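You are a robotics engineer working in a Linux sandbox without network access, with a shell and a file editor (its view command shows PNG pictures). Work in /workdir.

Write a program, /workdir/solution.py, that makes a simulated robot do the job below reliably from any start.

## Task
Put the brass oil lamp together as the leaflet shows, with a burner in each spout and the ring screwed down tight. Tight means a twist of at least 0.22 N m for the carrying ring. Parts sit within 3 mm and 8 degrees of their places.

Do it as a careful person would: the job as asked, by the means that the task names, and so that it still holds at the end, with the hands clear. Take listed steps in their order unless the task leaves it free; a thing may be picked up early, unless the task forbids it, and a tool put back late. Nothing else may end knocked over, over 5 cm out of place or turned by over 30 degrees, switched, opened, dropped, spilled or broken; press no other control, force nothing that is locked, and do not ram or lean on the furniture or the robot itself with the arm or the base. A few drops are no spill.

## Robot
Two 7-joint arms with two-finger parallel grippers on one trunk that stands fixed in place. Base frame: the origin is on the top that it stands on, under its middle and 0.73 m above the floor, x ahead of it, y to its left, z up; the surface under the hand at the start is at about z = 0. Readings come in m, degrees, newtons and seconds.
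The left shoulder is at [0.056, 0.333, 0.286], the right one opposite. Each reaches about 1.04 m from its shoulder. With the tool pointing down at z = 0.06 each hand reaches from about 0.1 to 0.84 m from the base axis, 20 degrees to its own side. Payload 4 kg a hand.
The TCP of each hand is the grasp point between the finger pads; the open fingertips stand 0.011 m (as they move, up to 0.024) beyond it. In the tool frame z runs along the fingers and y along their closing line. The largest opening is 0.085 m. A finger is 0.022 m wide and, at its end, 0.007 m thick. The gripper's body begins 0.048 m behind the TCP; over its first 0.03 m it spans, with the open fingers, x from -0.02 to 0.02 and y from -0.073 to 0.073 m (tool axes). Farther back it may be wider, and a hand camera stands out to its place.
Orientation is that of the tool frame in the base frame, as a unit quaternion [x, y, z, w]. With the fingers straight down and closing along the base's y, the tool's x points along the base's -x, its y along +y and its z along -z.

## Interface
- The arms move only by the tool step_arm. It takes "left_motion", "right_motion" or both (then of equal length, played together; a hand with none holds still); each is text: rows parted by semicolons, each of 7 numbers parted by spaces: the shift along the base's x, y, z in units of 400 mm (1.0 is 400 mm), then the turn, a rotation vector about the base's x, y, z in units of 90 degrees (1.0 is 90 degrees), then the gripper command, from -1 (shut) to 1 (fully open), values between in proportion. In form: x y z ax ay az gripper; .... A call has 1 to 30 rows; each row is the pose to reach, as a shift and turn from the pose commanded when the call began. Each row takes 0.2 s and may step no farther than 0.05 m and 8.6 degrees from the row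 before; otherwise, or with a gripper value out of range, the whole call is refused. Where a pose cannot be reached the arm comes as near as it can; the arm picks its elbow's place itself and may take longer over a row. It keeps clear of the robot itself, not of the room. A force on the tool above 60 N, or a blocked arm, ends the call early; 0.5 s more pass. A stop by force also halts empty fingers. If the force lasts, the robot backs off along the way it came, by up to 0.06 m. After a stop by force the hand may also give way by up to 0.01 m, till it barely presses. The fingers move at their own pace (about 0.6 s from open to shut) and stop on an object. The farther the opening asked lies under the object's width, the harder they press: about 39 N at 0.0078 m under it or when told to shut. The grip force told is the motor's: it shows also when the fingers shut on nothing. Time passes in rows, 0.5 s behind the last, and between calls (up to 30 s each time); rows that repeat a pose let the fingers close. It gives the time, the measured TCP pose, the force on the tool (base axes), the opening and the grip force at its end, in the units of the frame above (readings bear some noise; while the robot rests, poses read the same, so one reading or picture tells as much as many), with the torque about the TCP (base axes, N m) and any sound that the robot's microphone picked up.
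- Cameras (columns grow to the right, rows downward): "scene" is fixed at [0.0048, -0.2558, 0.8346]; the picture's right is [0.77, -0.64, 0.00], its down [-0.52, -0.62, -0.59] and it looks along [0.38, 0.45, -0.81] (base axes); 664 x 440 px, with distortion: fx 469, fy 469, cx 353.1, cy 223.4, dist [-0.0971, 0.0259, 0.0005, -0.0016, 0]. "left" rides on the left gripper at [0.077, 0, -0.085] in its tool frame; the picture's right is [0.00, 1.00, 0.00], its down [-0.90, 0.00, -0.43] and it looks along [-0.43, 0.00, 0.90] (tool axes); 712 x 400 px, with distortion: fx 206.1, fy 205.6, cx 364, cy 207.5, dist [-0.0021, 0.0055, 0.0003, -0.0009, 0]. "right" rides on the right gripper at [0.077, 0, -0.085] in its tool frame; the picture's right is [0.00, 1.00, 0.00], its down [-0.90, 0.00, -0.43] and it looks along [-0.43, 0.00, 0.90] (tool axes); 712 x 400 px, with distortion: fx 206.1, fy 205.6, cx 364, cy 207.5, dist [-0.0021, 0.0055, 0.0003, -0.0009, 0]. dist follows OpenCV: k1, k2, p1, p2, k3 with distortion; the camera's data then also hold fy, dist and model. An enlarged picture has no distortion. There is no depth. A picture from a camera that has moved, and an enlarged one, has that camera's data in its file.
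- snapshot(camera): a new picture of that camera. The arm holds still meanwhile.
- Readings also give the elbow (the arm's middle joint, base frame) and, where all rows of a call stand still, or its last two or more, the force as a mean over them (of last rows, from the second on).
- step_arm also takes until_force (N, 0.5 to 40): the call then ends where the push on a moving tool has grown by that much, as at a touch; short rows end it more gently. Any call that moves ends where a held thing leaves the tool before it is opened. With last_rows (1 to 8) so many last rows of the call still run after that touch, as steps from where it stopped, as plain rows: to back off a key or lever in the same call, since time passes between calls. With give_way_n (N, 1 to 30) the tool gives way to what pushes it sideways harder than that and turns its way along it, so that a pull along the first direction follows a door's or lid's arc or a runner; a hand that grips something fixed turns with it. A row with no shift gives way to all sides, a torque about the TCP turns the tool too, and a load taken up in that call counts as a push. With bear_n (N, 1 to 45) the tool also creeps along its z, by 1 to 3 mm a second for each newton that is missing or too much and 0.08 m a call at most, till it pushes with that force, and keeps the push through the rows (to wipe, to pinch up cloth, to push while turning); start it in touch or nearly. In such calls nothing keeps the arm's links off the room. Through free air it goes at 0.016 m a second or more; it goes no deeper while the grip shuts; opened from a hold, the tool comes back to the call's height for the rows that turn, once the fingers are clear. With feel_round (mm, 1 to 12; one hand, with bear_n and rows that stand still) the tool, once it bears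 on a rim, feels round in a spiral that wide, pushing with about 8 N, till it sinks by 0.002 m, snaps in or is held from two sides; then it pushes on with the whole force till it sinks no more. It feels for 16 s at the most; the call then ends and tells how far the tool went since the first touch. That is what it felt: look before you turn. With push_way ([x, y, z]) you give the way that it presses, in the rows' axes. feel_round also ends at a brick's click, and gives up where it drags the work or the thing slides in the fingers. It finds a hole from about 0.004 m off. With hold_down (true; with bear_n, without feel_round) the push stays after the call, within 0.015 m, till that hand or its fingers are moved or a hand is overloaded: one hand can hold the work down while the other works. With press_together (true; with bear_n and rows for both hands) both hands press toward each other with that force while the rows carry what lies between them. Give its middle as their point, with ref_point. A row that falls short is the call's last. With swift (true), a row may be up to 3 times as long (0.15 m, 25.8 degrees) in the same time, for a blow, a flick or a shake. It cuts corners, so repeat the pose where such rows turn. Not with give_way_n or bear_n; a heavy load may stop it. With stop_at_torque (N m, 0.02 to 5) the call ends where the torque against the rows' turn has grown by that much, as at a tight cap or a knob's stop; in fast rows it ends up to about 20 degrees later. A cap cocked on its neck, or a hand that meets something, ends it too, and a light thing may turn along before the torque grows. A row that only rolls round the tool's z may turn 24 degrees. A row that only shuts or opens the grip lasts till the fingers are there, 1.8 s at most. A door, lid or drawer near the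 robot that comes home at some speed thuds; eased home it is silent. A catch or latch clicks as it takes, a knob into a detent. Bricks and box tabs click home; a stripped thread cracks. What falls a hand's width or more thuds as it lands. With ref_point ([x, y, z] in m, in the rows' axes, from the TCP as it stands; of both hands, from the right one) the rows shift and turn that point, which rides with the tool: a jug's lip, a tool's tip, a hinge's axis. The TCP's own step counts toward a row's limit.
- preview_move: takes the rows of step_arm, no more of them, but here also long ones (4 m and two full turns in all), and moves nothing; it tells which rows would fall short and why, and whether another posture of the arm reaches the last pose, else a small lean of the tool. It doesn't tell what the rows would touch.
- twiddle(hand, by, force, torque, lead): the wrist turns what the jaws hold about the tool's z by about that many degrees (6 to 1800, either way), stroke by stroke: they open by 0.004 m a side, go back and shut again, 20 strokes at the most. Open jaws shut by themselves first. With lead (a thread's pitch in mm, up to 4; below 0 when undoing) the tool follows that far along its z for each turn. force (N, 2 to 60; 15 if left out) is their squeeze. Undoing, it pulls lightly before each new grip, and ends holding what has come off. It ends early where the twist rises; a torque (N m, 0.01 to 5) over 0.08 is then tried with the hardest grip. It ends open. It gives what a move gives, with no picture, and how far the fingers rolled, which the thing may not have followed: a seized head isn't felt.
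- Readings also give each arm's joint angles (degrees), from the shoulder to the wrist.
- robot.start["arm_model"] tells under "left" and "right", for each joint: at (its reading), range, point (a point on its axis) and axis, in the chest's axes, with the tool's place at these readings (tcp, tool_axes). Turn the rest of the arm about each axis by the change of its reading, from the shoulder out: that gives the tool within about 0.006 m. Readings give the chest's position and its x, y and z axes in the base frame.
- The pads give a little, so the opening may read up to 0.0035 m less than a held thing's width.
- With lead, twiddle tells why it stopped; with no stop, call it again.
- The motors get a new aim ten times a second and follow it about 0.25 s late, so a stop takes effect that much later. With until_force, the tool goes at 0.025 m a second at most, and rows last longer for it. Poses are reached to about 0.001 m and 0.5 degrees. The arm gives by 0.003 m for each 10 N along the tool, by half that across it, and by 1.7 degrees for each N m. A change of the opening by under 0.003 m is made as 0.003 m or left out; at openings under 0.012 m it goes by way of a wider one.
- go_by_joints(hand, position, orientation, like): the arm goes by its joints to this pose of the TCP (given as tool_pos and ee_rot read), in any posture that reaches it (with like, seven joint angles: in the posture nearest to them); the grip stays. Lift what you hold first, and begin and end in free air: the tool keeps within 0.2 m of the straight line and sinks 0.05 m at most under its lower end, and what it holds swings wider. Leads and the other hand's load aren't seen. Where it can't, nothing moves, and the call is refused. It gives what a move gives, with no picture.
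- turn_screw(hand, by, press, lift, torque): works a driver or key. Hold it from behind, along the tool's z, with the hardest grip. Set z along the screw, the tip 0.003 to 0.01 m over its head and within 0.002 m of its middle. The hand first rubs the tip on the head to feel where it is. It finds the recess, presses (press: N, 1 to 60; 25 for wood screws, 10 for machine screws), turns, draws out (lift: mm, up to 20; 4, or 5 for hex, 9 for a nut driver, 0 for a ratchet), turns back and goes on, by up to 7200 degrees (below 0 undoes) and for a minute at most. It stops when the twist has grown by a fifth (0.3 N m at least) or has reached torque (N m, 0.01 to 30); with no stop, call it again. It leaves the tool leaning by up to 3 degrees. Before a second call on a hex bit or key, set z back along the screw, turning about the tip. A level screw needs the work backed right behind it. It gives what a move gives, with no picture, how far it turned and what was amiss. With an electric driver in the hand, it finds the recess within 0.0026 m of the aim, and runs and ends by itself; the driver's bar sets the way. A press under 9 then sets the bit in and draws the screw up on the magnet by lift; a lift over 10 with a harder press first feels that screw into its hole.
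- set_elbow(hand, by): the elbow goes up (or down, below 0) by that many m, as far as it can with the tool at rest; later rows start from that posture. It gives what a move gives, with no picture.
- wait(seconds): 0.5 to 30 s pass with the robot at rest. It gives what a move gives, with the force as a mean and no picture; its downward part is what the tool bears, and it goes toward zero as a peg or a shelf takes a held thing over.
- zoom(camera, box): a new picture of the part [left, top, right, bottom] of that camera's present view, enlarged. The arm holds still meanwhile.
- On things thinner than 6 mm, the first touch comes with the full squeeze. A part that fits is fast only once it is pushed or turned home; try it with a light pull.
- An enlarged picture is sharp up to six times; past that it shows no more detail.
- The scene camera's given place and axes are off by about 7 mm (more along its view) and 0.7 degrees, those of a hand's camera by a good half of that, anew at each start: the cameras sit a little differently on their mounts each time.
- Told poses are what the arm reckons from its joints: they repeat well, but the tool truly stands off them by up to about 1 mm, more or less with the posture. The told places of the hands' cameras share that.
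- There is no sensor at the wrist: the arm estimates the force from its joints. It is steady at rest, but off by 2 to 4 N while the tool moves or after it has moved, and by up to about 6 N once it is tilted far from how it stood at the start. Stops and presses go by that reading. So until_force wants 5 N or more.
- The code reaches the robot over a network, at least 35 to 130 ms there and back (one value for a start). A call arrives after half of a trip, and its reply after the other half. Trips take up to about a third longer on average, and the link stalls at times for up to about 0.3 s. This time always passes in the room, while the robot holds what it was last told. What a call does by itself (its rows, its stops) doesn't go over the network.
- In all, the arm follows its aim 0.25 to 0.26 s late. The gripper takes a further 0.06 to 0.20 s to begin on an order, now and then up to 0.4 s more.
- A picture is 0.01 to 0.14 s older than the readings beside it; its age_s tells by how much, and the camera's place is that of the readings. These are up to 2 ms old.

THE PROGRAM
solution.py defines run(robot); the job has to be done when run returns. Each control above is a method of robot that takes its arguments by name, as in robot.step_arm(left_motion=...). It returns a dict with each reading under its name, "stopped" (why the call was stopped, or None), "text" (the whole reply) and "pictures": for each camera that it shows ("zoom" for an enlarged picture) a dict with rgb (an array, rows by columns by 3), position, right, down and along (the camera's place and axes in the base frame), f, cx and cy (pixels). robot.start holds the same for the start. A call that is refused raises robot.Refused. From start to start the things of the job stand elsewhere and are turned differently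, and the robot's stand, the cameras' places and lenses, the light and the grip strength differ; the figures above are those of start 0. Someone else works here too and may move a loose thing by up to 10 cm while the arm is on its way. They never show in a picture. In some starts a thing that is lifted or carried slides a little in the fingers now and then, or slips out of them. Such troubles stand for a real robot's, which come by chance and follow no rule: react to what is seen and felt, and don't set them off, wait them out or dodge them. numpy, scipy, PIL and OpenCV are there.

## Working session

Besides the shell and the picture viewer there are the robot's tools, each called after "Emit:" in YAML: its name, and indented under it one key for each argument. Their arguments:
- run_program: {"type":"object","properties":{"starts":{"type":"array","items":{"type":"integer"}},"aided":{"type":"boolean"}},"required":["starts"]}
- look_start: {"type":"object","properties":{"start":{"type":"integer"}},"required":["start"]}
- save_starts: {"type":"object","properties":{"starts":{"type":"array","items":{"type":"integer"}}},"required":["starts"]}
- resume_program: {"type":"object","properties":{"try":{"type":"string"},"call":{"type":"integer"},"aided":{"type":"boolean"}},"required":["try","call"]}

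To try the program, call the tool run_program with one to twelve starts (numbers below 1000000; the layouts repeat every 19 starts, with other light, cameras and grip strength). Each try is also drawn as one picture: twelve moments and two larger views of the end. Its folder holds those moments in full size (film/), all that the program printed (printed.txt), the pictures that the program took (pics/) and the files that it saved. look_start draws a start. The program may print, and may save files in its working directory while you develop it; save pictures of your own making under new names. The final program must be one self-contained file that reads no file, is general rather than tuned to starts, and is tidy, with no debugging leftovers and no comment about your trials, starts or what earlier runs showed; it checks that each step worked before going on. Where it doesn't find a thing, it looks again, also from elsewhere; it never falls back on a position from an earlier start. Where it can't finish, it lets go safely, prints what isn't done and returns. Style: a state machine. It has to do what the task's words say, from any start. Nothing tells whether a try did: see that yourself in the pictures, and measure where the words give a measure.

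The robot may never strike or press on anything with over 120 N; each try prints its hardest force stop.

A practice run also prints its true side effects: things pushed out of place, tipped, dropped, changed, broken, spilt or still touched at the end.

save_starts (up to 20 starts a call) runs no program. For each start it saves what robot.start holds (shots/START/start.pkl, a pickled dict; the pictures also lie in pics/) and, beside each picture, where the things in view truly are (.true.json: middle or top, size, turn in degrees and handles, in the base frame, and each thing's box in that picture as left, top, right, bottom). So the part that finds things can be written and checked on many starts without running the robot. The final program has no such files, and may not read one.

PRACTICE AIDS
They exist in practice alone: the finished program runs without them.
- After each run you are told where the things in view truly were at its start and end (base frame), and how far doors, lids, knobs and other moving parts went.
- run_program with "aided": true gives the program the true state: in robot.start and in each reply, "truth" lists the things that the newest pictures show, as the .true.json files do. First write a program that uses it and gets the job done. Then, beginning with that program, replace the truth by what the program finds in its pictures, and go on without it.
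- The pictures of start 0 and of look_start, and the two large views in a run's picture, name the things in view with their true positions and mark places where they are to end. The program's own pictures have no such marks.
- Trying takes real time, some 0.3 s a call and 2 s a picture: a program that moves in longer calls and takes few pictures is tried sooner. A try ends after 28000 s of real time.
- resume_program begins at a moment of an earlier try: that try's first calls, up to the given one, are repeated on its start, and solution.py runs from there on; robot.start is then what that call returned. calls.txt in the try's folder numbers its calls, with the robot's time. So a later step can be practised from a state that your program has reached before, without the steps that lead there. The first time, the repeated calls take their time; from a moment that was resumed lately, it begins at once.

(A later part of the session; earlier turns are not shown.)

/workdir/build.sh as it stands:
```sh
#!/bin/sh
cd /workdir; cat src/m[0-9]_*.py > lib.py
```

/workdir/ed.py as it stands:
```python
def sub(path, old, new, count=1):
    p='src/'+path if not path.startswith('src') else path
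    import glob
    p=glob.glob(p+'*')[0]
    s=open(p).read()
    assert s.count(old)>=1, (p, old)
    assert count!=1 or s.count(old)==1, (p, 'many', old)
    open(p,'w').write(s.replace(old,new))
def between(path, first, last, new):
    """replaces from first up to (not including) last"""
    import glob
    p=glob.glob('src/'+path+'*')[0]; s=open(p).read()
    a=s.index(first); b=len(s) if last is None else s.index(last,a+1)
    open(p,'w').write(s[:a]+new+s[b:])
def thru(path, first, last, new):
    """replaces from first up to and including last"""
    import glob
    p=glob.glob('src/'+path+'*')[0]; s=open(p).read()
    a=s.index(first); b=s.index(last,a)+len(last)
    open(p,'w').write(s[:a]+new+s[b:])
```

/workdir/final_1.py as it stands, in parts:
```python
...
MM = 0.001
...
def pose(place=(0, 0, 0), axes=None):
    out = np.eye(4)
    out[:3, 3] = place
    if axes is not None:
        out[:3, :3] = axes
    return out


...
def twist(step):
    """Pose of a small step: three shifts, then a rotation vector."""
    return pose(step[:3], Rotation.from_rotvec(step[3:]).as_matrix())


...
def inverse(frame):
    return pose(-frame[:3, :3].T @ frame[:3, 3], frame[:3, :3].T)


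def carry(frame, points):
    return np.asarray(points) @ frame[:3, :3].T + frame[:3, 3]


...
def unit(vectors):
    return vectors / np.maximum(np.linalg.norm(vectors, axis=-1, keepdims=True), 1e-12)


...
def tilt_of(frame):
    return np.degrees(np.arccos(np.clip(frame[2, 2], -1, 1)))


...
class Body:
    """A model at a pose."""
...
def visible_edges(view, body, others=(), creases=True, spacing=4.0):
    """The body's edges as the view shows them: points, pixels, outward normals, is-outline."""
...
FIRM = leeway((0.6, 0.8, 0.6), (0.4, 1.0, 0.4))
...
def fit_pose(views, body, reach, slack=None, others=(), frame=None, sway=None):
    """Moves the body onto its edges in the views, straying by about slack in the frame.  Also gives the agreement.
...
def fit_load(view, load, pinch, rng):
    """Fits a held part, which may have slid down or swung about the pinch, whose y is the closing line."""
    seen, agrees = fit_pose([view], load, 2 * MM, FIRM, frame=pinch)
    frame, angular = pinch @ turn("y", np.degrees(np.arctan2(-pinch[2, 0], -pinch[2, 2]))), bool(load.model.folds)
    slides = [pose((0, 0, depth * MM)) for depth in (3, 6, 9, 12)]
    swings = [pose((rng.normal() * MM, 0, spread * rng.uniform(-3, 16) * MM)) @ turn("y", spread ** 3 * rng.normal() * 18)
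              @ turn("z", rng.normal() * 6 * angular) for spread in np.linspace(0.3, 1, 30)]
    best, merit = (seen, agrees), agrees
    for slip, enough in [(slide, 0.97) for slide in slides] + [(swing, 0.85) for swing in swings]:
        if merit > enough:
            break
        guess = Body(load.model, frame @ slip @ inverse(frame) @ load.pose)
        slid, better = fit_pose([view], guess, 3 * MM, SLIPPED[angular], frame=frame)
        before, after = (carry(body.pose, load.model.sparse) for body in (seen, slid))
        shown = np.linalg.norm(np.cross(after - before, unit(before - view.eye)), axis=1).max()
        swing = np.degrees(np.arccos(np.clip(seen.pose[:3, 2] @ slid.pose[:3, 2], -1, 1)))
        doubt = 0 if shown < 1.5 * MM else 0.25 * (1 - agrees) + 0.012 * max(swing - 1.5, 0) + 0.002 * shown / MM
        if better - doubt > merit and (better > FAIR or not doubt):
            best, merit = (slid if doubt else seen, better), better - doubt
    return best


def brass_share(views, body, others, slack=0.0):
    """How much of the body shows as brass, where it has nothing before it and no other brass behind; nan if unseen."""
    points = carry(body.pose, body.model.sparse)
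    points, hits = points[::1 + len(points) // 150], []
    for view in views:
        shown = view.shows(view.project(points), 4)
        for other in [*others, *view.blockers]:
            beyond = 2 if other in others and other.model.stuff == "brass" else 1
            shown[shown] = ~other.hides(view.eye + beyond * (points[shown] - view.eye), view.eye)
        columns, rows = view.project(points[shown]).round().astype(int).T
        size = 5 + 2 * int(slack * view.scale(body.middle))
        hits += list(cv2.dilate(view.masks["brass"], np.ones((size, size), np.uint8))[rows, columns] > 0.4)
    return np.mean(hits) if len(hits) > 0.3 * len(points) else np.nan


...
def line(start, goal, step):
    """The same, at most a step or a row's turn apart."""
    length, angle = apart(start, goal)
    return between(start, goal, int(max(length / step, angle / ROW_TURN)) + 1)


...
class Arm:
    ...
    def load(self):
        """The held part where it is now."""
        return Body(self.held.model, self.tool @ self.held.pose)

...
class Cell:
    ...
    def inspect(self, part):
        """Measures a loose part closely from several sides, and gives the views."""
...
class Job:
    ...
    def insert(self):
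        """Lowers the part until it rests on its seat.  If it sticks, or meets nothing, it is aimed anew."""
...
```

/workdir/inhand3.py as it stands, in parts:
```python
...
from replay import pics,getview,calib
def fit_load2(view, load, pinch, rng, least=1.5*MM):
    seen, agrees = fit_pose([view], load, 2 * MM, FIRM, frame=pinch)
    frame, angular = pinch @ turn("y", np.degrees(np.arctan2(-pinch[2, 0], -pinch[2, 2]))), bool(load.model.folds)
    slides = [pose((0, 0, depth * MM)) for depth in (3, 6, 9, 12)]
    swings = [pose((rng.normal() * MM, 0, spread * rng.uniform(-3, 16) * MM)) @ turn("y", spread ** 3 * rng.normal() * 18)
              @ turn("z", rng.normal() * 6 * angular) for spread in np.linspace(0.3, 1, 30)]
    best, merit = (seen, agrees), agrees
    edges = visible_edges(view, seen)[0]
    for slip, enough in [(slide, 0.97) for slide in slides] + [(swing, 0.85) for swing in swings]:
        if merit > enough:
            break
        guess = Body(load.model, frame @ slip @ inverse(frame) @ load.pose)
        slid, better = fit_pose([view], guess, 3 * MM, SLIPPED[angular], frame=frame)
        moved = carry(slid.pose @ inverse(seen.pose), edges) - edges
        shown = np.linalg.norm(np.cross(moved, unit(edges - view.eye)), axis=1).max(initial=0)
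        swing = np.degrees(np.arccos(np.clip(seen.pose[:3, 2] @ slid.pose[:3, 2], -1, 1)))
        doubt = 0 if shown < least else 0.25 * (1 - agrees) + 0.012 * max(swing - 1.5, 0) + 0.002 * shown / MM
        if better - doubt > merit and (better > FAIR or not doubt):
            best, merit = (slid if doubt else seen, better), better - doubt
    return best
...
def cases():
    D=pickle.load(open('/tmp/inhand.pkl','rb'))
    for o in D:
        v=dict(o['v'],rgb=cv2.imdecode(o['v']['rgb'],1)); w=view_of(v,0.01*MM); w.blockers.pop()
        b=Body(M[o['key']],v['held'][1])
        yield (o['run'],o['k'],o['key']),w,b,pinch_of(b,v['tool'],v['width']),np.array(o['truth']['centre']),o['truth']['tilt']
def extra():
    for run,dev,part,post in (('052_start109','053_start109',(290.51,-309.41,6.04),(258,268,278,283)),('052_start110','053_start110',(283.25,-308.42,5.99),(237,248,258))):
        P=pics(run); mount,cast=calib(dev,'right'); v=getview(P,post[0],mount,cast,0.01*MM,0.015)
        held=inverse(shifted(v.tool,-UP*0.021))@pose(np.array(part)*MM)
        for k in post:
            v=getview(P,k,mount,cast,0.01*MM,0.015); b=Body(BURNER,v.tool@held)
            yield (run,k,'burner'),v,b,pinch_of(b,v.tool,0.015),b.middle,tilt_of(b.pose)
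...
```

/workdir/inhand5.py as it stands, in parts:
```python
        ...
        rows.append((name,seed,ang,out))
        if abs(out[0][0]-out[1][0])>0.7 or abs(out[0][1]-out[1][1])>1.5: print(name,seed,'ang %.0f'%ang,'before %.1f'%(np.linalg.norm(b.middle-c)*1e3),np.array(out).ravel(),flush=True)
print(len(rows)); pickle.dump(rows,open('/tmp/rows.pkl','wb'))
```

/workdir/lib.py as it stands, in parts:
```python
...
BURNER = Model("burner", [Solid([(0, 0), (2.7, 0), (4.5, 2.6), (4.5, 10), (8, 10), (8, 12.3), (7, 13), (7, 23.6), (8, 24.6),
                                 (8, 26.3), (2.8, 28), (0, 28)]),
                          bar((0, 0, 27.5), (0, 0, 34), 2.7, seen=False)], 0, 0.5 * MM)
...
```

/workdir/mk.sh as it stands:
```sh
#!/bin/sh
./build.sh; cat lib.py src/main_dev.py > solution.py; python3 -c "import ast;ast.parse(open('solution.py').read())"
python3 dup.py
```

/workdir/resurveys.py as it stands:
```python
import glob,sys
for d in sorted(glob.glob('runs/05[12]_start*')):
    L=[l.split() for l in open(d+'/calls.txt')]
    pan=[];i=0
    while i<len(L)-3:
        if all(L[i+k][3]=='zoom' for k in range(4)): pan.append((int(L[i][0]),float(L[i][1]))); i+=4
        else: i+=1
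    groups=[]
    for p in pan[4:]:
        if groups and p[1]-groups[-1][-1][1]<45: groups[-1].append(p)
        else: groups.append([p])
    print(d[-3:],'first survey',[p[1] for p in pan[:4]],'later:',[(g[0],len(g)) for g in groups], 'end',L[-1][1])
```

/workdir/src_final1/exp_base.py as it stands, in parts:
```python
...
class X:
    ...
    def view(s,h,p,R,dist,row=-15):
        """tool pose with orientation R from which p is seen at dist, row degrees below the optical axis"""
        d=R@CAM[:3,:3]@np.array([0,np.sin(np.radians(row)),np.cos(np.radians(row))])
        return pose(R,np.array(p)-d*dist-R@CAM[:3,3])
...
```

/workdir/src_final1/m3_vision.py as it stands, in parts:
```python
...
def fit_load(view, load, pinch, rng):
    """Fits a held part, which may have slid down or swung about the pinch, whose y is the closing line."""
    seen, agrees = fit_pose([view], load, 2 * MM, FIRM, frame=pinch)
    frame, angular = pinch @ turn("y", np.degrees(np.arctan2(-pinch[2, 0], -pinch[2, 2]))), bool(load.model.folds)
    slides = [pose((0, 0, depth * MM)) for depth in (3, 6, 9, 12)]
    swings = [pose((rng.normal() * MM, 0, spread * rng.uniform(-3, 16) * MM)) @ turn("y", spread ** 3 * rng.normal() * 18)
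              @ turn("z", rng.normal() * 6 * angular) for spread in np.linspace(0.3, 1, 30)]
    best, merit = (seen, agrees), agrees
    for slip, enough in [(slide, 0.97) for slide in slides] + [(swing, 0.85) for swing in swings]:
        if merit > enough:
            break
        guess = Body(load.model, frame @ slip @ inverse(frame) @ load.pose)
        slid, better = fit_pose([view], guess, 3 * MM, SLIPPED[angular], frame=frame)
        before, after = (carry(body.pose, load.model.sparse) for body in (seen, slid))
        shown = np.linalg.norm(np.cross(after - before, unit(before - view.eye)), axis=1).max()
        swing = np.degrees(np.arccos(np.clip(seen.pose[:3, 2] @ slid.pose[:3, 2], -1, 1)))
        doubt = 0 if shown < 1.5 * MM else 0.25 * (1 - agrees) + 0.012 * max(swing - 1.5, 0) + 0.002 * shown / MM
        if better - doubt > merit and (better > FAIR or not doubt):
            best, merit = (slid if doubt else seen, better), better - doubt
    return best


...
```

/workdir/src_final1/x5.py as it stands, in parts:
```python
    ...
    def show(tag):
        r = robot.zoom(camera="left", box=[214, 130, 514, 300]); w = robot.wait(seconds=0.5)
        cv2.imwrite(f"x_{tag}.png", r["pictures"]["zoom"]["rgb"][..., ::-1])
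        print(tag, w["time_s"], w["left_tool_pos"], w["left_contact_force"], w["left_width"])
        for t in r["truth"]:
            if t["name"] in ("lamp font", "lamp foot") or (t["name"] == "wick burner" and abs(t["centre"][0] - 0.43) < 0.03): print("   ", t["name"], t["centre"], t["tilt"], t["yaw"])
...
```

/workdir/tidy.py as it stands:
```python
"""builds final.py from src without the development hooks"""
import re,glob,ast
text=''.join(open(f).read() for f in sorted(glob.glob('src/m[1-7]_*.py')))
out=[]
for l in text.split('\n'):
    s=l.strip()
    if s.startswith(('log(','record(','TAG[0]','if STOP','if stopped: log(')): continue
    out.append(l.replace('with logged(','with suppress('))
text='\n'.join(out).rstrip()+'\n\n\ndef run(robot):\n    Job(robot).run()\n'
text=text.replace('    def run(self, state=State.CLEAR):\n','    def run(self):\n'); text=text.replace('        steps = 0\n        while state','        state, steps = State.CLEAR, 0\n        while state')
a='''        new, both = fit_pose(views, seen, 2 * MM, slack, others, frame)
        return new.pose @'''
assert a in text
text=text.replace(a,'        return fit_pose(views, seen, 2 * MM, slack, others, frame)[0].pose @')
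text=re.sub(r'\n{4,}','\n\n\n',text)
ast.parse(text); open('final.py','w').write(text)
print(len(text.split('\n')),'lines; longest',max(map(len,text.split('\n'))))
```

View /tmp/a.png

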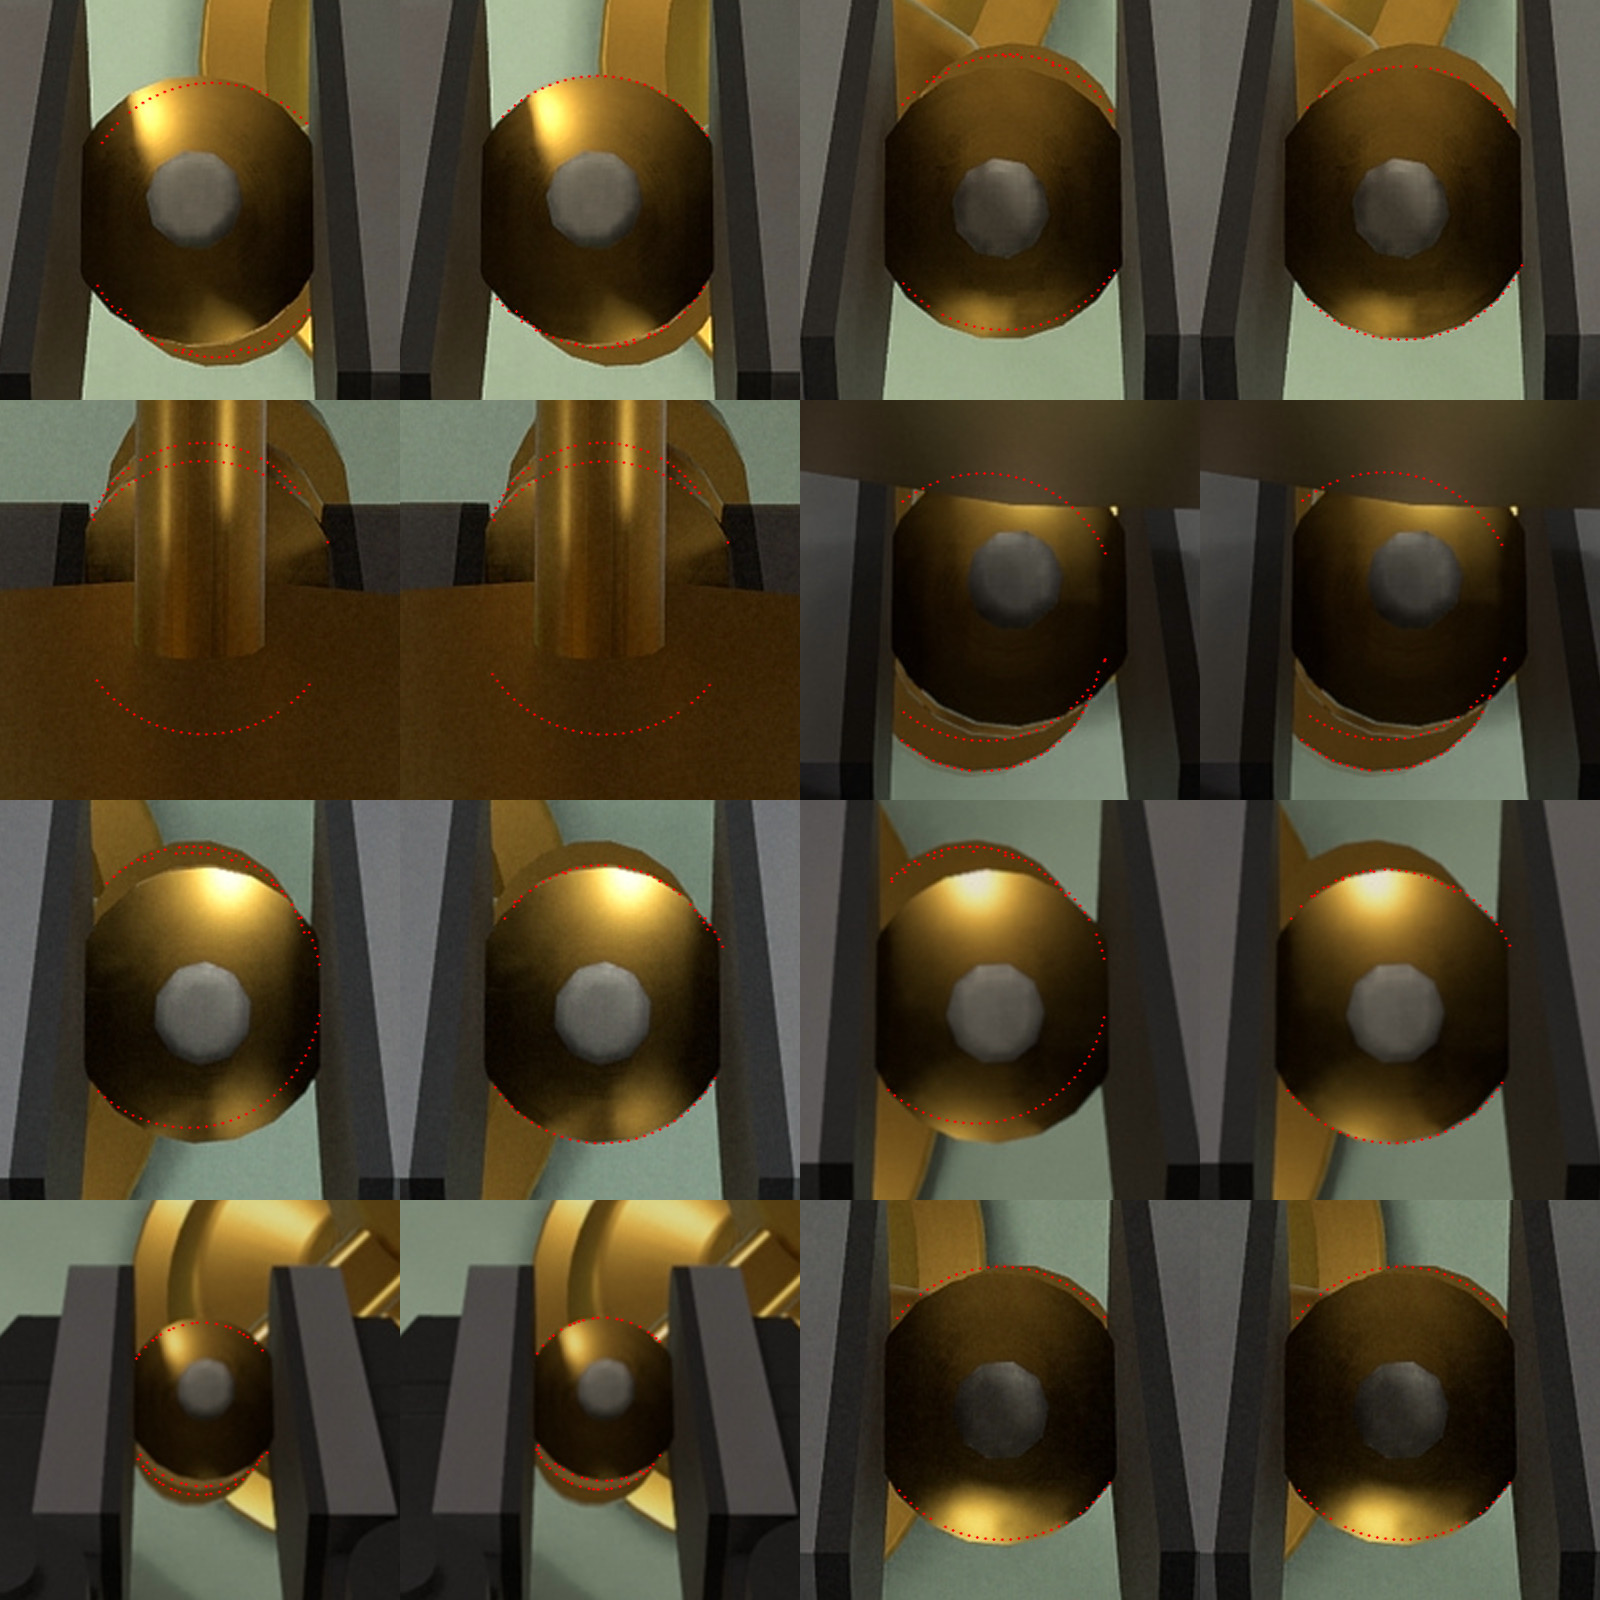

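```bash
cd /workdir && cat > /tmp/e.py <<'EOF'
import sys; sys.path.insert(0,'/workdir')
from ed import *
sub('m3','''    """Fits a held part, which may have slid down or swung about the pinch, whose y is the closing line."""
    seen, agrees = fit_pose([view], load, 2 * MM, FIRM, frame=pinch)
''','''    """Fits a held part, which may have slid down or swung about the pinch, whose y is the closing line.

    A narrow search keeps it off the edges that lie close behind it.  A slip counts only if it moves edges that show.
    """
    seen, agrees = max((fit_pose([view], load, reach * MM, FIRM, frame=pinch) for reach in (0.8, 2)), key=lambda fit: fit[1])
''')
sub('m3','''    best, merit = (seen, agrees), agrees
''','''    best, merit, edges = (seen, agrees), agrees, visible_edges(view, seen)[0]
''')
sub('m3','''        before, after = (carry(body.pose, load.model.sparse) for body in (seen, slid))
        shown = np.linalg.norm(np.cross(after - before, unit(before - view.eye)), axis=1).max()
''','''        moves = carry(slid.pose @ inverse(seen.pose), edges) - edges
        shown = np.linalg.norm(np.cross(moves, unit(edges - view.eye)), axis=1).max(initial=0)
''')
EOF
python3 /tmp/e.py && ./build.sh && cat > inhand8.py <<'EOF'
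from inhand3 import *
import itertools,sys
import final_1
src=open('final_1.py').read(); a=src.index('def fit_load'); b=src.index('def brass_share')
ns=dict(lib.__dict__); exec(src[a:b],ns); old=ns['fit_load']
part=int(sys.argv[1]); tot={}
for i,(name,w,b,pinch,c,t) in enumerate(itertools.chain(extra(),cases())):
    if i%2!=part: continue
    ang=np.degrees(np.arccos(abs(unit(w.eye-b.middle)@b.pose[:3,2]))); endon=name[2]=='burner' and ang<20
    for seed in range(30 if name[0].startswith('052') else 6 if endon else 1):
        out=[]
        for f in (old,fit_load):
            r=np.random.default_rng(seed); n=twist(np.r_[r.normal(size=3)*0.3*MM,np.radians(r.normal(size=3)*0.5)]*bool(seed))
            s,a=f(w,Body(b.model,pinch@n@inverse(pinch)@b.pose),pinch,r)
            out.append((np.linalg.norm(s.middle-c)*1e3,np.linalg.norm((s.middle-c)[:2])*1e3,abs(tilt_of(s.pose)-t),a))
        tot.setdefault('end-on' if endon else name[2],[]).append(out)
        if seed==0 and (abs(out[0][0]-out[1][0])>0.7 or abs(out[0][2]-out[1][2])>1.5): print(name,'ang %.0f'%ang,'before %.1f'%(np.linalg.norm(b.middle-c)*1e3),np.array(out).ravel(),flush=True)
for k,v in tot.items():
    v=np.array(v); print(k,len(v),'mean old/new',v.mean(0).ravel(),'off>3.5mm',(v[:,:,0]>3.5).sum(0),'tilt>3.5',(v[:,:,2]>3.5).sum(0))
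EOF
export PYTHONPATH=$PYTHONPATH:/workdir OMP_NUM_THREADS=1; (timeout 550 python3 inhand8.py 0 > /tmp/i80.txt 2>&1 &); timeout 550 python3 inhand8.py 1 > /tmp/i81.txt 2>&1; sleep 20; cat /tmp/i80.txt /tmp/i81.txt
```

```text
('045_start73', 80, 'burner') ang 4 before 1.9 [3.81 1.21 2.9  1.   1.8  0.97 0.56 0.98]
('049_start90', 58, 'burner') ang 4 before 1.3 [2.07 1.81 0.26 0.97 1.32 0.92 0.66 0.97]
('049_start90', 64, 'burner') ang 17 before 2.4 [ 2.39  0.84  7.8   0.94  2.47  2.33 13.95  0.88]
('049_start90', 66, 'burner') ang 17 before 2.8 [ 5.32  3.97  8.68  0.95  2.75  2.41 13.34  0.92]
('049_start94', 93, 'burner') ang 7 before 1.3 [0.76 0.67 1.99 0.93 1.37 1.32 0.35 0.99]
end-on 540 mean old/new [1.44 1.04 0.89 0.97 1.42 1.02 0.85 0.98] off>3.5mm [28 20] tilt>3.5 [19 15]
font 86 mean old/new [1.18 0.89 0.43 0.92 1.18 0.89 0.43 0.92] off>3.5mm [0 0] tilt>3.5 [0 0]
dome 73 mean old/new [1.32 0.79 0.26 0.95 1.32 0.79 0.26 0.95] off>3.5mm [0 0] tilt>3.5 [0 0]
shade 67 mean old/new [1.51 1.26 0.33 0.9  1.51 1.26 0.33 0.9 ] off>3.5mm [0 0] tilt>3.5 [0 0]
ring 104 mean old/new [1.91 1.24 0.45 0.91 1.9  1.22 0.44 0.91] off>3.5mm [4 3] tilt>3.5 [0 0]
burner 121 mean old/new [1.4  0.94 0.44 0.88 1.4  0.94 0.45 0.88] off>3.5mm [0 0] tilt>3.5 [2 2]
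('049_start94', 75, 'burner') ang 4 before 2.3 [4.76 1.32 3.68 0.95 2.2  2.2  0.2  0.97]
('050_start101', 26, 'font') ang 13 before 4.3 [1.49 1.25 0.89 0.9  3.19 1.19 2.83 0.87]
end-on 516 mean old/new [1.57 1.04 0.92 0.98 1.44 1.01 0.8  0.98] off>3.5mm [24 18] tilt>3.5 [23 14]
font 94 mean old/new [1.26 0.96 0.5  0.93 1.28 0.96 0.52 0.93] off>3.5mm [1 1] tilt>3.5 [1 1]
dome 65 mean old/new [1.39 0.9  0.28 0.96 1.39 0.9  0.28 0.96] off>3.5mm [0 0] tilt>3.5 [0 0]
shade 68 mean old/new [1.43 1.22 0.27 0.88 1.43 1.22 0.27 0.88] off>3.5mm [0 0] tilt>3.5 [0 0]
ring 101 mean old/new [1.74 1.09 0.53 0.91 1.74 1.09 0.52 0.91] off>3.5mm [4 4] tilt>3.5 [1 1]
burner 122 mean old/new [1.41 0.98 0.5  0.87 1.41 0.98 0.5  0.87] off>3.5mm [1 1] tilt>3.5 [2 2]
```

```bash
cd /workdir && cat > inhand9.py <<'EOF'
from inhand3 import *
import itertools,sys,inspect
src=inspect.getsource(lib.fit_load)
def variant(s): ns=dict(lib.__dict__); exec(s,ns); return ns['fit_load']
s0=open('final_1.py').read(); old=variant(s0[s0.index('def fit_load'):s0.index('def brass_share')])
F={'old':old,'narrow only':variant(src.replace('visible_edges(view, seen)[0]','carry(seen.pose, load.model.sparse)')),'both':fit_load,'both1.2':variant(src.replace('shown < 1.5','shown < 1.2'))}
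part=int(sys.argv[1]); bad={k:[] for k in F}; n_=0
for i,(name,w,b,pinch,c,t) in enumerate(itertools.chain(extra(),cases())):
    if i%2!=part: continue
    ang=np.degrees(np.arccos(abs(unit(w.eye-b.middle)@b.pose[:3,2]))); endon=name[2]=='burner' and ang<20
    still=np.linalg.norm(b.middle-c)<2.6*MM and abs(tilt_of(b.pose)-t)<2
    if name[2]=='font' and not still:
        E=[]
        for k,f in F.items():
            e=[]
            for seed in range(4):
                r=np.random.default_rng(seed); n=twist(np.r_[r.normal(size=3)*0.3*MM,np.radians(r.normal(size=3)*0.5)]*bool(seed))
                s,a=f(w,Body(b.model,pinch@n@inverse(pinch)@b.pose),pinch,r); e.append((np.linalg.norm(s.middle-c)*1e3,abs(tilt_of(s.pose)-t)))
            E.append(np.mean(e,0))
        print(name,'before %.1f'%(np.linalg.norm(b.middle-c)*1e3),np.array(E).ravel(),flush=True)
    if not (endon and still): continue
    for seed in range(40 if name[0].startswith('052') else 6):
        n_+=1
        for k,f in F.items():
            r=np.random.default_rng(seed); n=twist(np.r_[r.normal(size=3)*0.4*MM,np.radians(r.normal(size=3)*0.5)]*bool(seed))
            g=Body(b.model,pinch@n@inverse(pinch)@b.pose); s,a=f(w,g,pinch,r)
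            d=np.linalg.norm(s.middle-g.middle)*1e3; sw=np.degrees(np.arccos(min(1,s.pose[:3,2]@g.pose[:3,2])))
            if d>3 or sw>3: bad[k].append('%s/%d:%.0f/%.0f'%(name[0][:3]+name[0][9:],name[1],d,sw))
print(n_)
for k,v in bad.items(): print(k,len(v),v[:14])
EOF
export PYTHONPATH=$PYTHONPATH:/workdir OMP_NUM_THREADS=1; (timeout 550 python3 inhand9.py 0 > /tmp/i80.txt 2>&1 &); timeout 550 python3 inhand9.py 1 > /tmp/i81.txt 2>&1; sleep 25; cat /tmp/i80.txt /tmp/i81.txt
```

```text
('048_start79', 24, 'font') before 4.6 [1.02 0.41 1.02 0.41 1.42 0.39 1.42 0.39]
('049_start94', 27, 'font') before 11.5 [2.27 2.4  2.27 2.4  2.27 2.4  2.27 2.4 ]
('050_start95', 27, 'font') before 4.6 [2.17 0.6  2.2  0.61 2.2  0.61 1.77 0.25]
('050_start96', 33, 'font') before 8.9 [2.63 0.41 2.63 0.41 2.63 0.41 2.63 0.41]
('050_start99', 24, 'font') before 3.1 [2.64 1.72 2.64 1.72 2.64 1.72 2.64 1.72]
('053_start107', 27, 'font') before 3.1 [2.79 0.29 2.79 0.29 2.79 0.29 2.79 0.29]
520
old 7 ['04573/80:5/4', '04990/58:1/7', '04990/58:1/6', '04994/93:4/3', '053109/74:11/1', '053109/74:4/6', '053109/74:11/1']
narrow only 6 ['04990/58:1/5', '04994/93:4/3', '04994/93:6/1', '053109/74:11/1', '053109/74:4/6', '053109/74:11/1']
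both 4 ['04994/93:4/3', '053109/74:11/1', '053109/74:4/6', '053109/74:11/1']
both1.2 7 ['04990/58:1/5', '04990/58:12/1', '04994/93:4/3', '04994/93:6/1', '053109/74:11/1', '053109/74:4/6', '053109/74:11/1']
('048_start79', 20, 'font') before 3.7 [0.97 0.38 0.97 0.38 0.97 0.38 0.97 0.38]
('049_start93', 20, 'font') before 24.9 [4.82 1.72 4.82 1.72 4.82 1.72 4.82 1.72]
('049_start93', 37, 'font') before 0.8 [1.28 1.47 1.27 1.46 1.27 1.46 1.27 1.46]
('049_start94', 31, 'font') before 2.6 [2.29 1.75 2.29 1.75 2.29 1.75 2.29 1.75]
('050_start100', 21, 'font') before 1.8 [1.75 0.82 1.74 0.81 1.74 0.81 1.74 0.81]
('050_start101', 26, 'font') before 4.3 [1.51 0.92 1.51 0.92 1.94 1.41 1.51 0.92]
('050_start96', 22, 'font') before 0.8 [1.54 1.21 1.53 1.2  1.53 1.2  1.53 1.2 ]
('050_start99', 25, 'font') before 2.7 [2.51 1.08 2.51 1.08 2.51 1.08 2.51 1.08]
('053_start107', 24, 'font') before 2.7 [2.58 0.28 2.58 0.27 2.58 0.27 2.58 0.27]
486
old 24 ['052109/268:2/6', '052109/268:1/7', '052109/268:7/1', '052109/268:2/6', '052109/268:13/2', '052109/268:1/7', '052109/268:1/7', '052109/268:1/8', '052109/268:4/6', '052109/268:13/1', '052109/268:15/1', '052109/268:14/1', '052109/268:1/8', '052109/268:2/6']
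narrow only 6 ['052109/268:7/1', '052109/268:11/1', '052109/268:14/1', '04990/57:1/5', '04994/92:2/9', '053109/75:5/6']
both 2 ['04994/92:2/9', '053109/75:5/6']
both1.2 7 ['052109/268:7/1', '052109/268:3/6', '052109/268:11/1', '052109/268:14/1', '04990/57:1/5', '04994/92:2/9', '053109/75:5/6']
```

```bash
cd /workdir && cat > /tmp/e.py <<'EOF'
import sys; sys.path.insert(0,'/workdir')
from ed import *
sub('m3','''    A narrow search keeps it off the edges that lie close behind it.  A slip counts only if it moves edges that show.
''','''    A narrow search keeps it off the edges that lie close behind it.  A slip counts only if it moves edges that show;
    a burner seen end-on shows too few of them, so its slips are left to be felt.
''')
sub('m3','''    best, merit, edges = (seen, agrees), agrees, visible_edges(view, seen)[0]
''','''    best, merit, edges = (seen, agrees), agrees, visible_edges(view, seen)[0]
    end_on = load.model is BURNER and unit(view.eye - load.middle) @ load.pose[:3, 2] > np.cos(np.radians(9))
''')
sub('m3','''        doubt = 0 if shown < 1.5 * MM else''','''        doubt = 0 if end_on or shown < 1.5 * MM else''')
EOF
grep -q "end_on" src/m3_vision.py || python3 /tmp/e.py; ./build.sh && sed -n '/^def fit_load/,/^def brass_share/p' src/m3_vision.py
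sed -i "s/^F={.*/F={'old':old,'new':fit_load}/; s/if name\[2\]=='font' and not still:/if False:/" inhand9.py
export PYTHONPATH=$PYTHONPATH:/workdir OMP_NUM_THREADS=1; (timeout 500 python3 inhand9.py 0 > /tmp/i80.txt 2>&1 &); timeout 500 python3 inhand9.py 1 > /tmp/i81.txt 2>&1; sleep 15; cut -c1-200 /tmp/i80.txt /tmp/i81.txt
```

```text
def fit_load(view, load, pinch, rng):
    """Fits a held part, which may have slid down or swung about the pinch, whose y is the closing line.

    A narrow search keeps it off the edges that lie close behind it.  A slip counts only if it moves edges that show;
    a burner seen end-on shows too few of them, so its slips are left to be felt.
    """
    seen, agrees = max((fit_pose([view], load, reach * MM, FIRM, frame=pinch) for reach in (0.8, 2)), key=lambda fit: fit[1])
    frame, angular = pinch @ turn("y", np.degrees(np.arctan2(-pinch[2, 0], -pinch[2, 2]))), bool(load.model.folds)
    slides = [pose((0, 0, depth * MM)) for depth in (3, 6, 9, 12)]
    swings = [pose((rng.normal() * MM, 0, spread * rng.uniform(-3, 16) * MM)) @ turn("y", spread ** 3 * rng.normal() * 18)
              @ turn("z", rng.normal() * 6 * angular) for spread in np.linspace(0.3, 1, 30)]
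    best, merit, edges = (seen, agrees), agrees, visible_edges(view, seen)[0]
    end_on = load.model is BURNER and unit(view.eye - load.middle) @ load.pose[:3, 2] > np.cos(np.radians(9))
    for slip, enough in [(slide, 0.97) for slide in slides] + [(swing, 0.85) for swing in swings]:
        if merit > enough:
            break
        guess = Body(load.model, frame @ slip @ inverse(frame) @ load.pose)
        slid, better = fit_pose([view], guess, 3 * MM, SLIPPED[angular], frame=frame)
        moves = carry(slid.pose @ inverse(seen.pose), edges) - edges
        shown = np.linalg.norm(np.cross(moves, unit(edges - view.eye)), axis=1).max(initial=0)
        swing = np.degrees(np.arccos(np.clip(seen.pose[:3, 2] @ slid.pose[:3, 2], -1, 1)))
        doubt = 0 if end_on or shown < 1.5 * MM else 0.25 * (1 - agrees) + 0.012 * max(swing - 1.5, 0) + 0.002 * shown / MM
        if better - doubt > merit and (better > FAIR or not doubt):
            best, merit = (slid if doubt else seen, better), better - doubt
    return best


def brass_share(views, body, others, slack=0.0):
520
old 7 ['04573/80:5/4', '04990/58:1/7', '04990/58:1/6', '04994/93:4/3', '053109/74:11/1', '053109/74:4/6', '053109/74:11/1']
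new 0 []
486
old 24 ['052109/268:2/6', '052109/268:1/7', '052109/268:7/1', '052109/268:2/6', '052109/268:13/2', '052109/268:1/7', '052109/268:1/7', '052109/268:1/8', '052109/268:4/6', '052109/268:13/1', '052109/26
new 0 []
```

```bash
cd /workdir && ./mk.sh && python3 tidy.py && python3 unused.py && cp final.py final_2.py && rm -rf src_final2 && cp -r src src_final2 && cp final.py solution.py && md5sum solution.py && diff final_1.py solution.py
```

```text
2388 lines; longest 128
def clear; def choose; def pick; def release; def take_ring; def screw; def tighten; def recover; def set_down; def give_up; 
undefined set()
0328d52e28122c6be4702c4f778b892e  solution.py
570,571c570,575
<     """Fits a held part, which may have slid down or swung about the pinch, whose y is the closing line."""
<     seen, agrees = fit_pose([view], load, 2 * MM, FIRM, frame=pinch)
---
>     """Fits a held part, which may have slid down or swung about the pinch, whose y is the closing line.
> 
>     A narrow search keeps it off the edges that lie close behind it.  A slip counts only if it moves edges that show;
>     a burner seen end-on shows too few of them, so its slips are left to be felt.
>     """
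>     seen, agrees = max((fit_pose([view], load, reach * MM, FIRM, frame=pinch) for reach in (0.8, 2)), key=lambda fit: fit[1])
576c580,581
<     best, merit = (seen, agrees), agrees
---
>     best, merit, edges = (seen, agrees), agrees, visible_edges(view, seen)[0]
>     end_on = load.model is BURNER and unit(view.eye - load.middle) @ load.pose[:3, 2] > np.cos(np.radians(9))
582,583c587,588
<         before, after = (carry(body.pose, load.model.sparse) for body in (seen, slid))
<         shown = np.linalg.norm(np.cross(after - before, unit(before - view.eye)), axis=1).max()
---
>         moves = carry(slid.pose @ inverse(seen.pose), edges) - edges
>         shown = np.linalg.norm(np.cross(moves, unit(edges - view.eye)), axis=1).max(initial=0)
585c590
<         doubt = 0 if shown < 1.5 * MM else 0.25 * (1 - agrees) + 0.012 * max(swing - 1.5, 0) + 0.002 * shown / MM
---
>         doubt = 0 if end_on or shown < 1.5 * MM else 0.25 * (1 - agrees) + 0.012 * max(swing - 1.5, 0) + 0.002 * shown / MM
```

Emit:
run_program:
  starts: [116,117,118,119,120,121]
  aided: false

```text
start 116: the program ran to its end; ended at 1660 s after 859 calls; force stops 0; side effects: none; picture: runs/054_start116/film.png
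truly, at the start (base frame, m): lamp foot middle [0.348, -0.068, 0.111], turned -5.0 degrees; lamp font middle [0.288, 0.137, 0.039], turned 75.0 degrees; wick burner middle [0.283, -0.15, 0.008], turned -180.0 degrees; wick burner middle [0.19, -0.251, 0.017], turned 168.0 degrees; wick burner middle [0.356, -0.152, 0.008], turned 2.0 degrees; wick burner middle [0.309, -0.393, 0.017], turned -163.0 degrees; font dome middle [0.427, 0.192, 0.036], turned 150.0 degrees; shade holder middle [0.434, -0.334, 0.04], turned -103.0 degrees; carrying ring middle [0.312, -0.233, 0.024], turned 25.0 degrees; pegged board middle [0.378, 0.163, 0.013], turned -89.0 degrees; burner board middle [0.387, -0.257, 0.013], turned -89.0 degrees; lamp leaflet middle [0.604, -0.042, 0.133], turned -89.0 degrees
truly, at the end (base frame, m): lamp foot middle [0.344, -0.069, 0.111], turned -103.0 degrees; lamp font middle [0.345, -0.069, 0.123], turned -107.0 degrees; wick burner middle [0.325, -0.131, 0.141], turned 20.0 degrees; wick burner middle [0.364, -0.006, 0.141], turned -160.0 degrees; wick burner middle [0.282, -0.05, 0.141], turned -153.0 degrees; wick burner middle [0.408, -0.089, 0.141], turned 151.0 degrees; font dome middle [0.344, -0.069, 0.166], turned 23.0 degrees; shade holder middle [0.345, -0.069, 0.21], turned 163.0 degrees; carrying ring middle [0.344, -0.069, 0.241], turned -125.0 degrees

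start 117: the program ran to its end; ended at 1434 s after 659 calls; force stops 0; side effects: none; picture: runs/054_start117/film.png
truly, at the start (base frame, m): lamp foot middle [0.337, 0.121, 0.111], turned -79.0 degrees; lamp font middle [0.249, 0.415, 0.025], turned -160.0 degrees; wick burner middle [0.335, -0.001, 0.008], turned -178.0 degrees; wick burner middle [0.171, -0.128, 0.017], turned -118.0 degrees; wick burner middle [0.213, 0.008, 0.008], turned 11.0 degrees; wick burner middle [0.29, -0.11, 0.023], turned -90.0 degrees; font dome middle [0.453, 0.447, 0.016], turned -154.0 degrees; shade holder middle [0.372, -0.147, 0.04], turned 59.0 degrees; carrying ring middle [0.283, -0.203, 0.017], turned -168.0 degrees; lamp leaflet middle [0.556, 0.1, 0.133], turned -90.0 degrees; burner board middle [0.335, -0.11, 0.013], turned -90.0 degrees; pegged board middle [0.335, 0.31, 0.013], turned -90.0 degrees
truly, at the end (base frame, m): lamp foot middle [0.338, 0.122, 0.111], turned -80.0 degrees; lamp font middle [0.338, 0.121, 0.123], turned -173.0 degrees; wick burner middle [0.403, 0.129, 0.141], turned 82.0 degrees; wick burner middle [0.33, 0.187, 0.141], turned -67.0 degrees; wick burner middle [0.345, 0.057, 0.141], turned -60.0 degrees; wick burner middle [0.272, 0.114, 0.141], turned -82.0 degrees; font dome middle [0.338, 0.122, 0.166], turned -104.0 degrees; shade holder middle [0.338, 0.121, 0.21], turned 96.0 degrees; carrying ring middle [0.338, 0.122, 0.241], turned 16.0 degrees

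start 118: the program ran to its end; ended at 1033 s after 545 calls; force stops 0; side effects: none; picture: runs/054_start118/film.png
truly, at the start (base frame, m): lamp foot middle [0.312, 0.102, 0.111], turned -128.0 degrees; lamp font middle [0.25, 0.383, 0.039], turned 117.0 degrees; wick burner middle [0.204, -0.022, 0.017], turned 11.0 degrees; wick burner middle [0.29, -0.058, 0.023], turned -90.0 degrees; wick burner middle [0.319, -0.256, 0.017], turned -53.0 degrees; font dome middle [0.42, 0.31, 0.036], turned -90.0 degrees; shade holder middle [0.417, -0.231, 0.021], turned -6.0 degrees; carrying ring middle [0.285, -0.178, 0.024], turned 151.0 degrees; lamp leaflet middle [0.556, 0.1, 0.133], turned -90.0 degrees; burner board middle [0.335, -0.11, 0.013], turned -90.0 degrees; pegged board middle [0.335, 0.31, 0.013], turned -90.0 degrees
truly, at the end (base frame, m): lamp foot middle [0.312, 0.103, 0.111], turned -128.0 degrees; lamp font middle [0.312, 0.103, 0.123], turned 0.0 degrees; wick burner middle [0.379, 0.103, 0.141], turned 20.0 degrees; wick burner middle [0.312, 0.169, 0.141], turned -112.0 degrees; wick burner middle [0.246, 0.104, 0.141], turned -58.0 degrees; wick burner middle [0.313, 0.037, 0.141], turned -7.0 degrees; font dome middle [0.312, 0.103, 0.166], turned -124.0 degrees; shade holder middle [0.312, 0.103, 0.21], turned 90.0 degrees; carrying ring middle [0.312, 0.103, 0.241], turned -4.0 degrees

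start 119: the program ran to its end; ended at 1304 s after 839 calls; force stops 0; side effects: none; picture: runs/054_start119/film.png
truly, at the start (base frame, m): lamp foot middle [0.32, 0.096, 0.111], turned 17.0 degrees; lamp font middle [0.248, 0.384, 0.039], turned 106.0 degrees; wick burner middle [0.201, -0.048, 0.017], turned 178.0 degrees; wick burner middle [0.125, -0.111, 0.017], turned 176.0 degrees; wick burner middle [0.298, -0.022, 0.017], turned 92.0 degrees; wick burner middle [0.29, -0.11, 0.023], turned -90.0 degrees; font dome middle [0.387, 0.368, 0.036], turned -32.0 degrees; shade holder middle [0.363, -0.183, 0.04], turned -107.0 degrees; carrying ring middle [0.284, -0.218, 0.008], turned -73.0 degrees; burner board middle [0.335, -0.11, 0.013], turned -90.0 degrees; lamp leaflet middle [0.556, 0.1, 0.133], turned -90.0 degrees; pegged board middle [0.335, 0.31, 0.013], turned -90.0 degrees
truly, at the end (base frame, m): lamp foot middle [0.32, 0.096, 0.111], turned 17.0 degrees; lamp font middle [0.321, 0.096, 0.123], turned 166.0 degrees; wick burner middle [0.304, 0.032, 0.141], turned -163.0 degrees; wick burner middle [0.337, 0.16, 0.141], turned -121.0 degrees; wick burner middle [0.257, 0.112, 0.141], turned 129.0 degrees; wick burner middle [0.385, 0.08, 0.141], turned -130.0 degrees; font dome middle [0.321, 0.096, 0.166], turned -125.0 degrees; shade holder middle [0.32, 0.097, 0.21], turned -14.0 degrees; carrying ring middle [0.468, -0.096, -0.652], turned -140.0 degrees
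Not done: a ring is not on the lamp.
The last trouble was in choose: no ring is to be seen.

start 120: the program ran to its end; ended at 1155 s after 626 calls; force stops 0; side effects: none; picture: runs/054_start120/film.png
truly, at the start (base frame, m): lamp foot middle [0.378, 0.158, 0.111], turned 112.0 degrees; lamp font middle [0.368, 0.395, 0.039], turned -166.0 degrees; wick burner middle [0.28, 0.028, 0.017], turned 25.0 degrees; wick burner middle [0.224, -0.098, 0.017], turned -157.0 degrees; wick burner middle [0.336, 0.051, 0.008], turned 177.0 degrees; wick burner middle [0.34, -0.06, 0.023], turned -90.0 degrees; font dome middle [0.529, 0.427, 0.028], turned 58.0 degrees; shade holder middle [0.322, -0.177, 0.024], turned -178.0 degrees; carrying ring middle [0.389, -0.062, 0.024], turned -154.0 degrees; pegged board middle [0.385, 0.36, 0.013], turned -90.0 degrees; lamp leaflet middle [0.606, 0.15, 0.133], turned -90.0 degrees; burner board middle [0.385, -0.06, 0.013], turned -90.0 degrees
truly, at the end (base frame, m): lamp foot middle [0.378, 0.159, 0.111], turned 112.0 degrees; lamp font middle [0.379, 0.16, 0.123], turned -180.0 degrees; wick burner middle [0.445, 0.16, 0.141], turned 58.0 degrees; wick burner middle [0.378, 0.226, 0.141], turned -100.0 degrees; wick burner middle [0.313, 0.159, 0.141], turned -164.0 degrees; wick burner middle [0.379, 0.094, 0.141], turned -81.0 degrees; font dome middle [0.378, 0.16, 0.166], turned 15.0 degrees; shade holder middle [0.378, 0.159, 0.21], turned 90.0 degrees; carrying ring middle [0.378, 0.159, 0.241], turned 165.0 degrees

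start 121: the program ran to its end; ended at 1094 s after 570 calls; force stops 0; side effects: none; picture: runs/054_start121/film.png
truly, at the start (base frame, m): lamp foot middle [0.36, -0.168, 0.111], turned -168.0 degrees; lamp font middle [0.271, 0.069, 0.039], turned -7.0 degrees; wick burner middle [0.285, -0.308, 0.023], turned -90.0 degrees; wick burner middle [0.136, -0.363, 0.017], turned -3.0 degrees; wick burner middle [0.379, -0.272, 0.017], turned 32.0 degrees; wick burner middle [0.308, -0.497, 0.017], turned 72.0 degrees; font dome middle [0.565, 0.145, 0.016], turned -71.0 degrees; shade holder middle [0.429, -0.432, 0.04], turned 138.0 degrees; carrying ring middle [0.309, -0.375, 0.024], turned -88.0 degrees; lamp leaflet middle [0.606, -0.15, 0.133], turned -90.0 degrees; pegged board middle [0.385, 0.06, 0.013], turned -90.0 degrees; burner board middle [0.385, -0.36, 0.013], turned -90.0 degrees
truly, at the end (base frame, m): lamp foot middle [0.36, -0.168, 0.111], turned -168.0 degrees; lamp font middle [0.36, -0.167, 0.123], turned -22.0 degrees; wick burner middle [0.335, -0.227, 0.141], turned -113.0 degrees; wick burner middle [0.385, -0.105, 0.141], turned 125.0 degrees; wick burner middle [0.299, -0.141, 0.141], turned 75.0 degrees; wick burner middle [0.421, -0.192, 0.141], turned 151.0 degrees; font dome middle [0.36, -0.167, 0.166], turned 121.0 degrees; shade holder middle [0.36, -0.167, 0.21], turned -112.0 degrees; carrying ring middle [0.36, -0.168, 0.241], turned -38.0 degrees
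```

```bash
cd /workdir && sed -i "s/05\[12\]_start\*/'+sys.argv[1]+'_start*/" resurveys.py && python3 resurveys.py 054 | cut -c1-400
```

```text
116 first survey [20.6, 23.1, 60.2, 62.7] later: [((94, 181.8), 4), ((720, 1437.6), 4), ((778, 1530.6), 4)] end 1660.4
117 first survey [22.1, 25.2, 66.3, 69.2] later: [((162, 351.8), 4)] end 1434.1
118 first survey [20.5, 23.2, 55.0, 57.7] later: [] end 1032.7
119 first survey [24.2, 26.8, 59.1, 61.6] later: [((77, 150.9), 4), ((475, 851.8), 48)] end 1304.3
120 first survey [21.7, 24.5, 55.2, 57.8] later: [] end 1154.6
121 first survey [19.5, 22.2, 56.0, 58.6] later: [] end 1094.4
```

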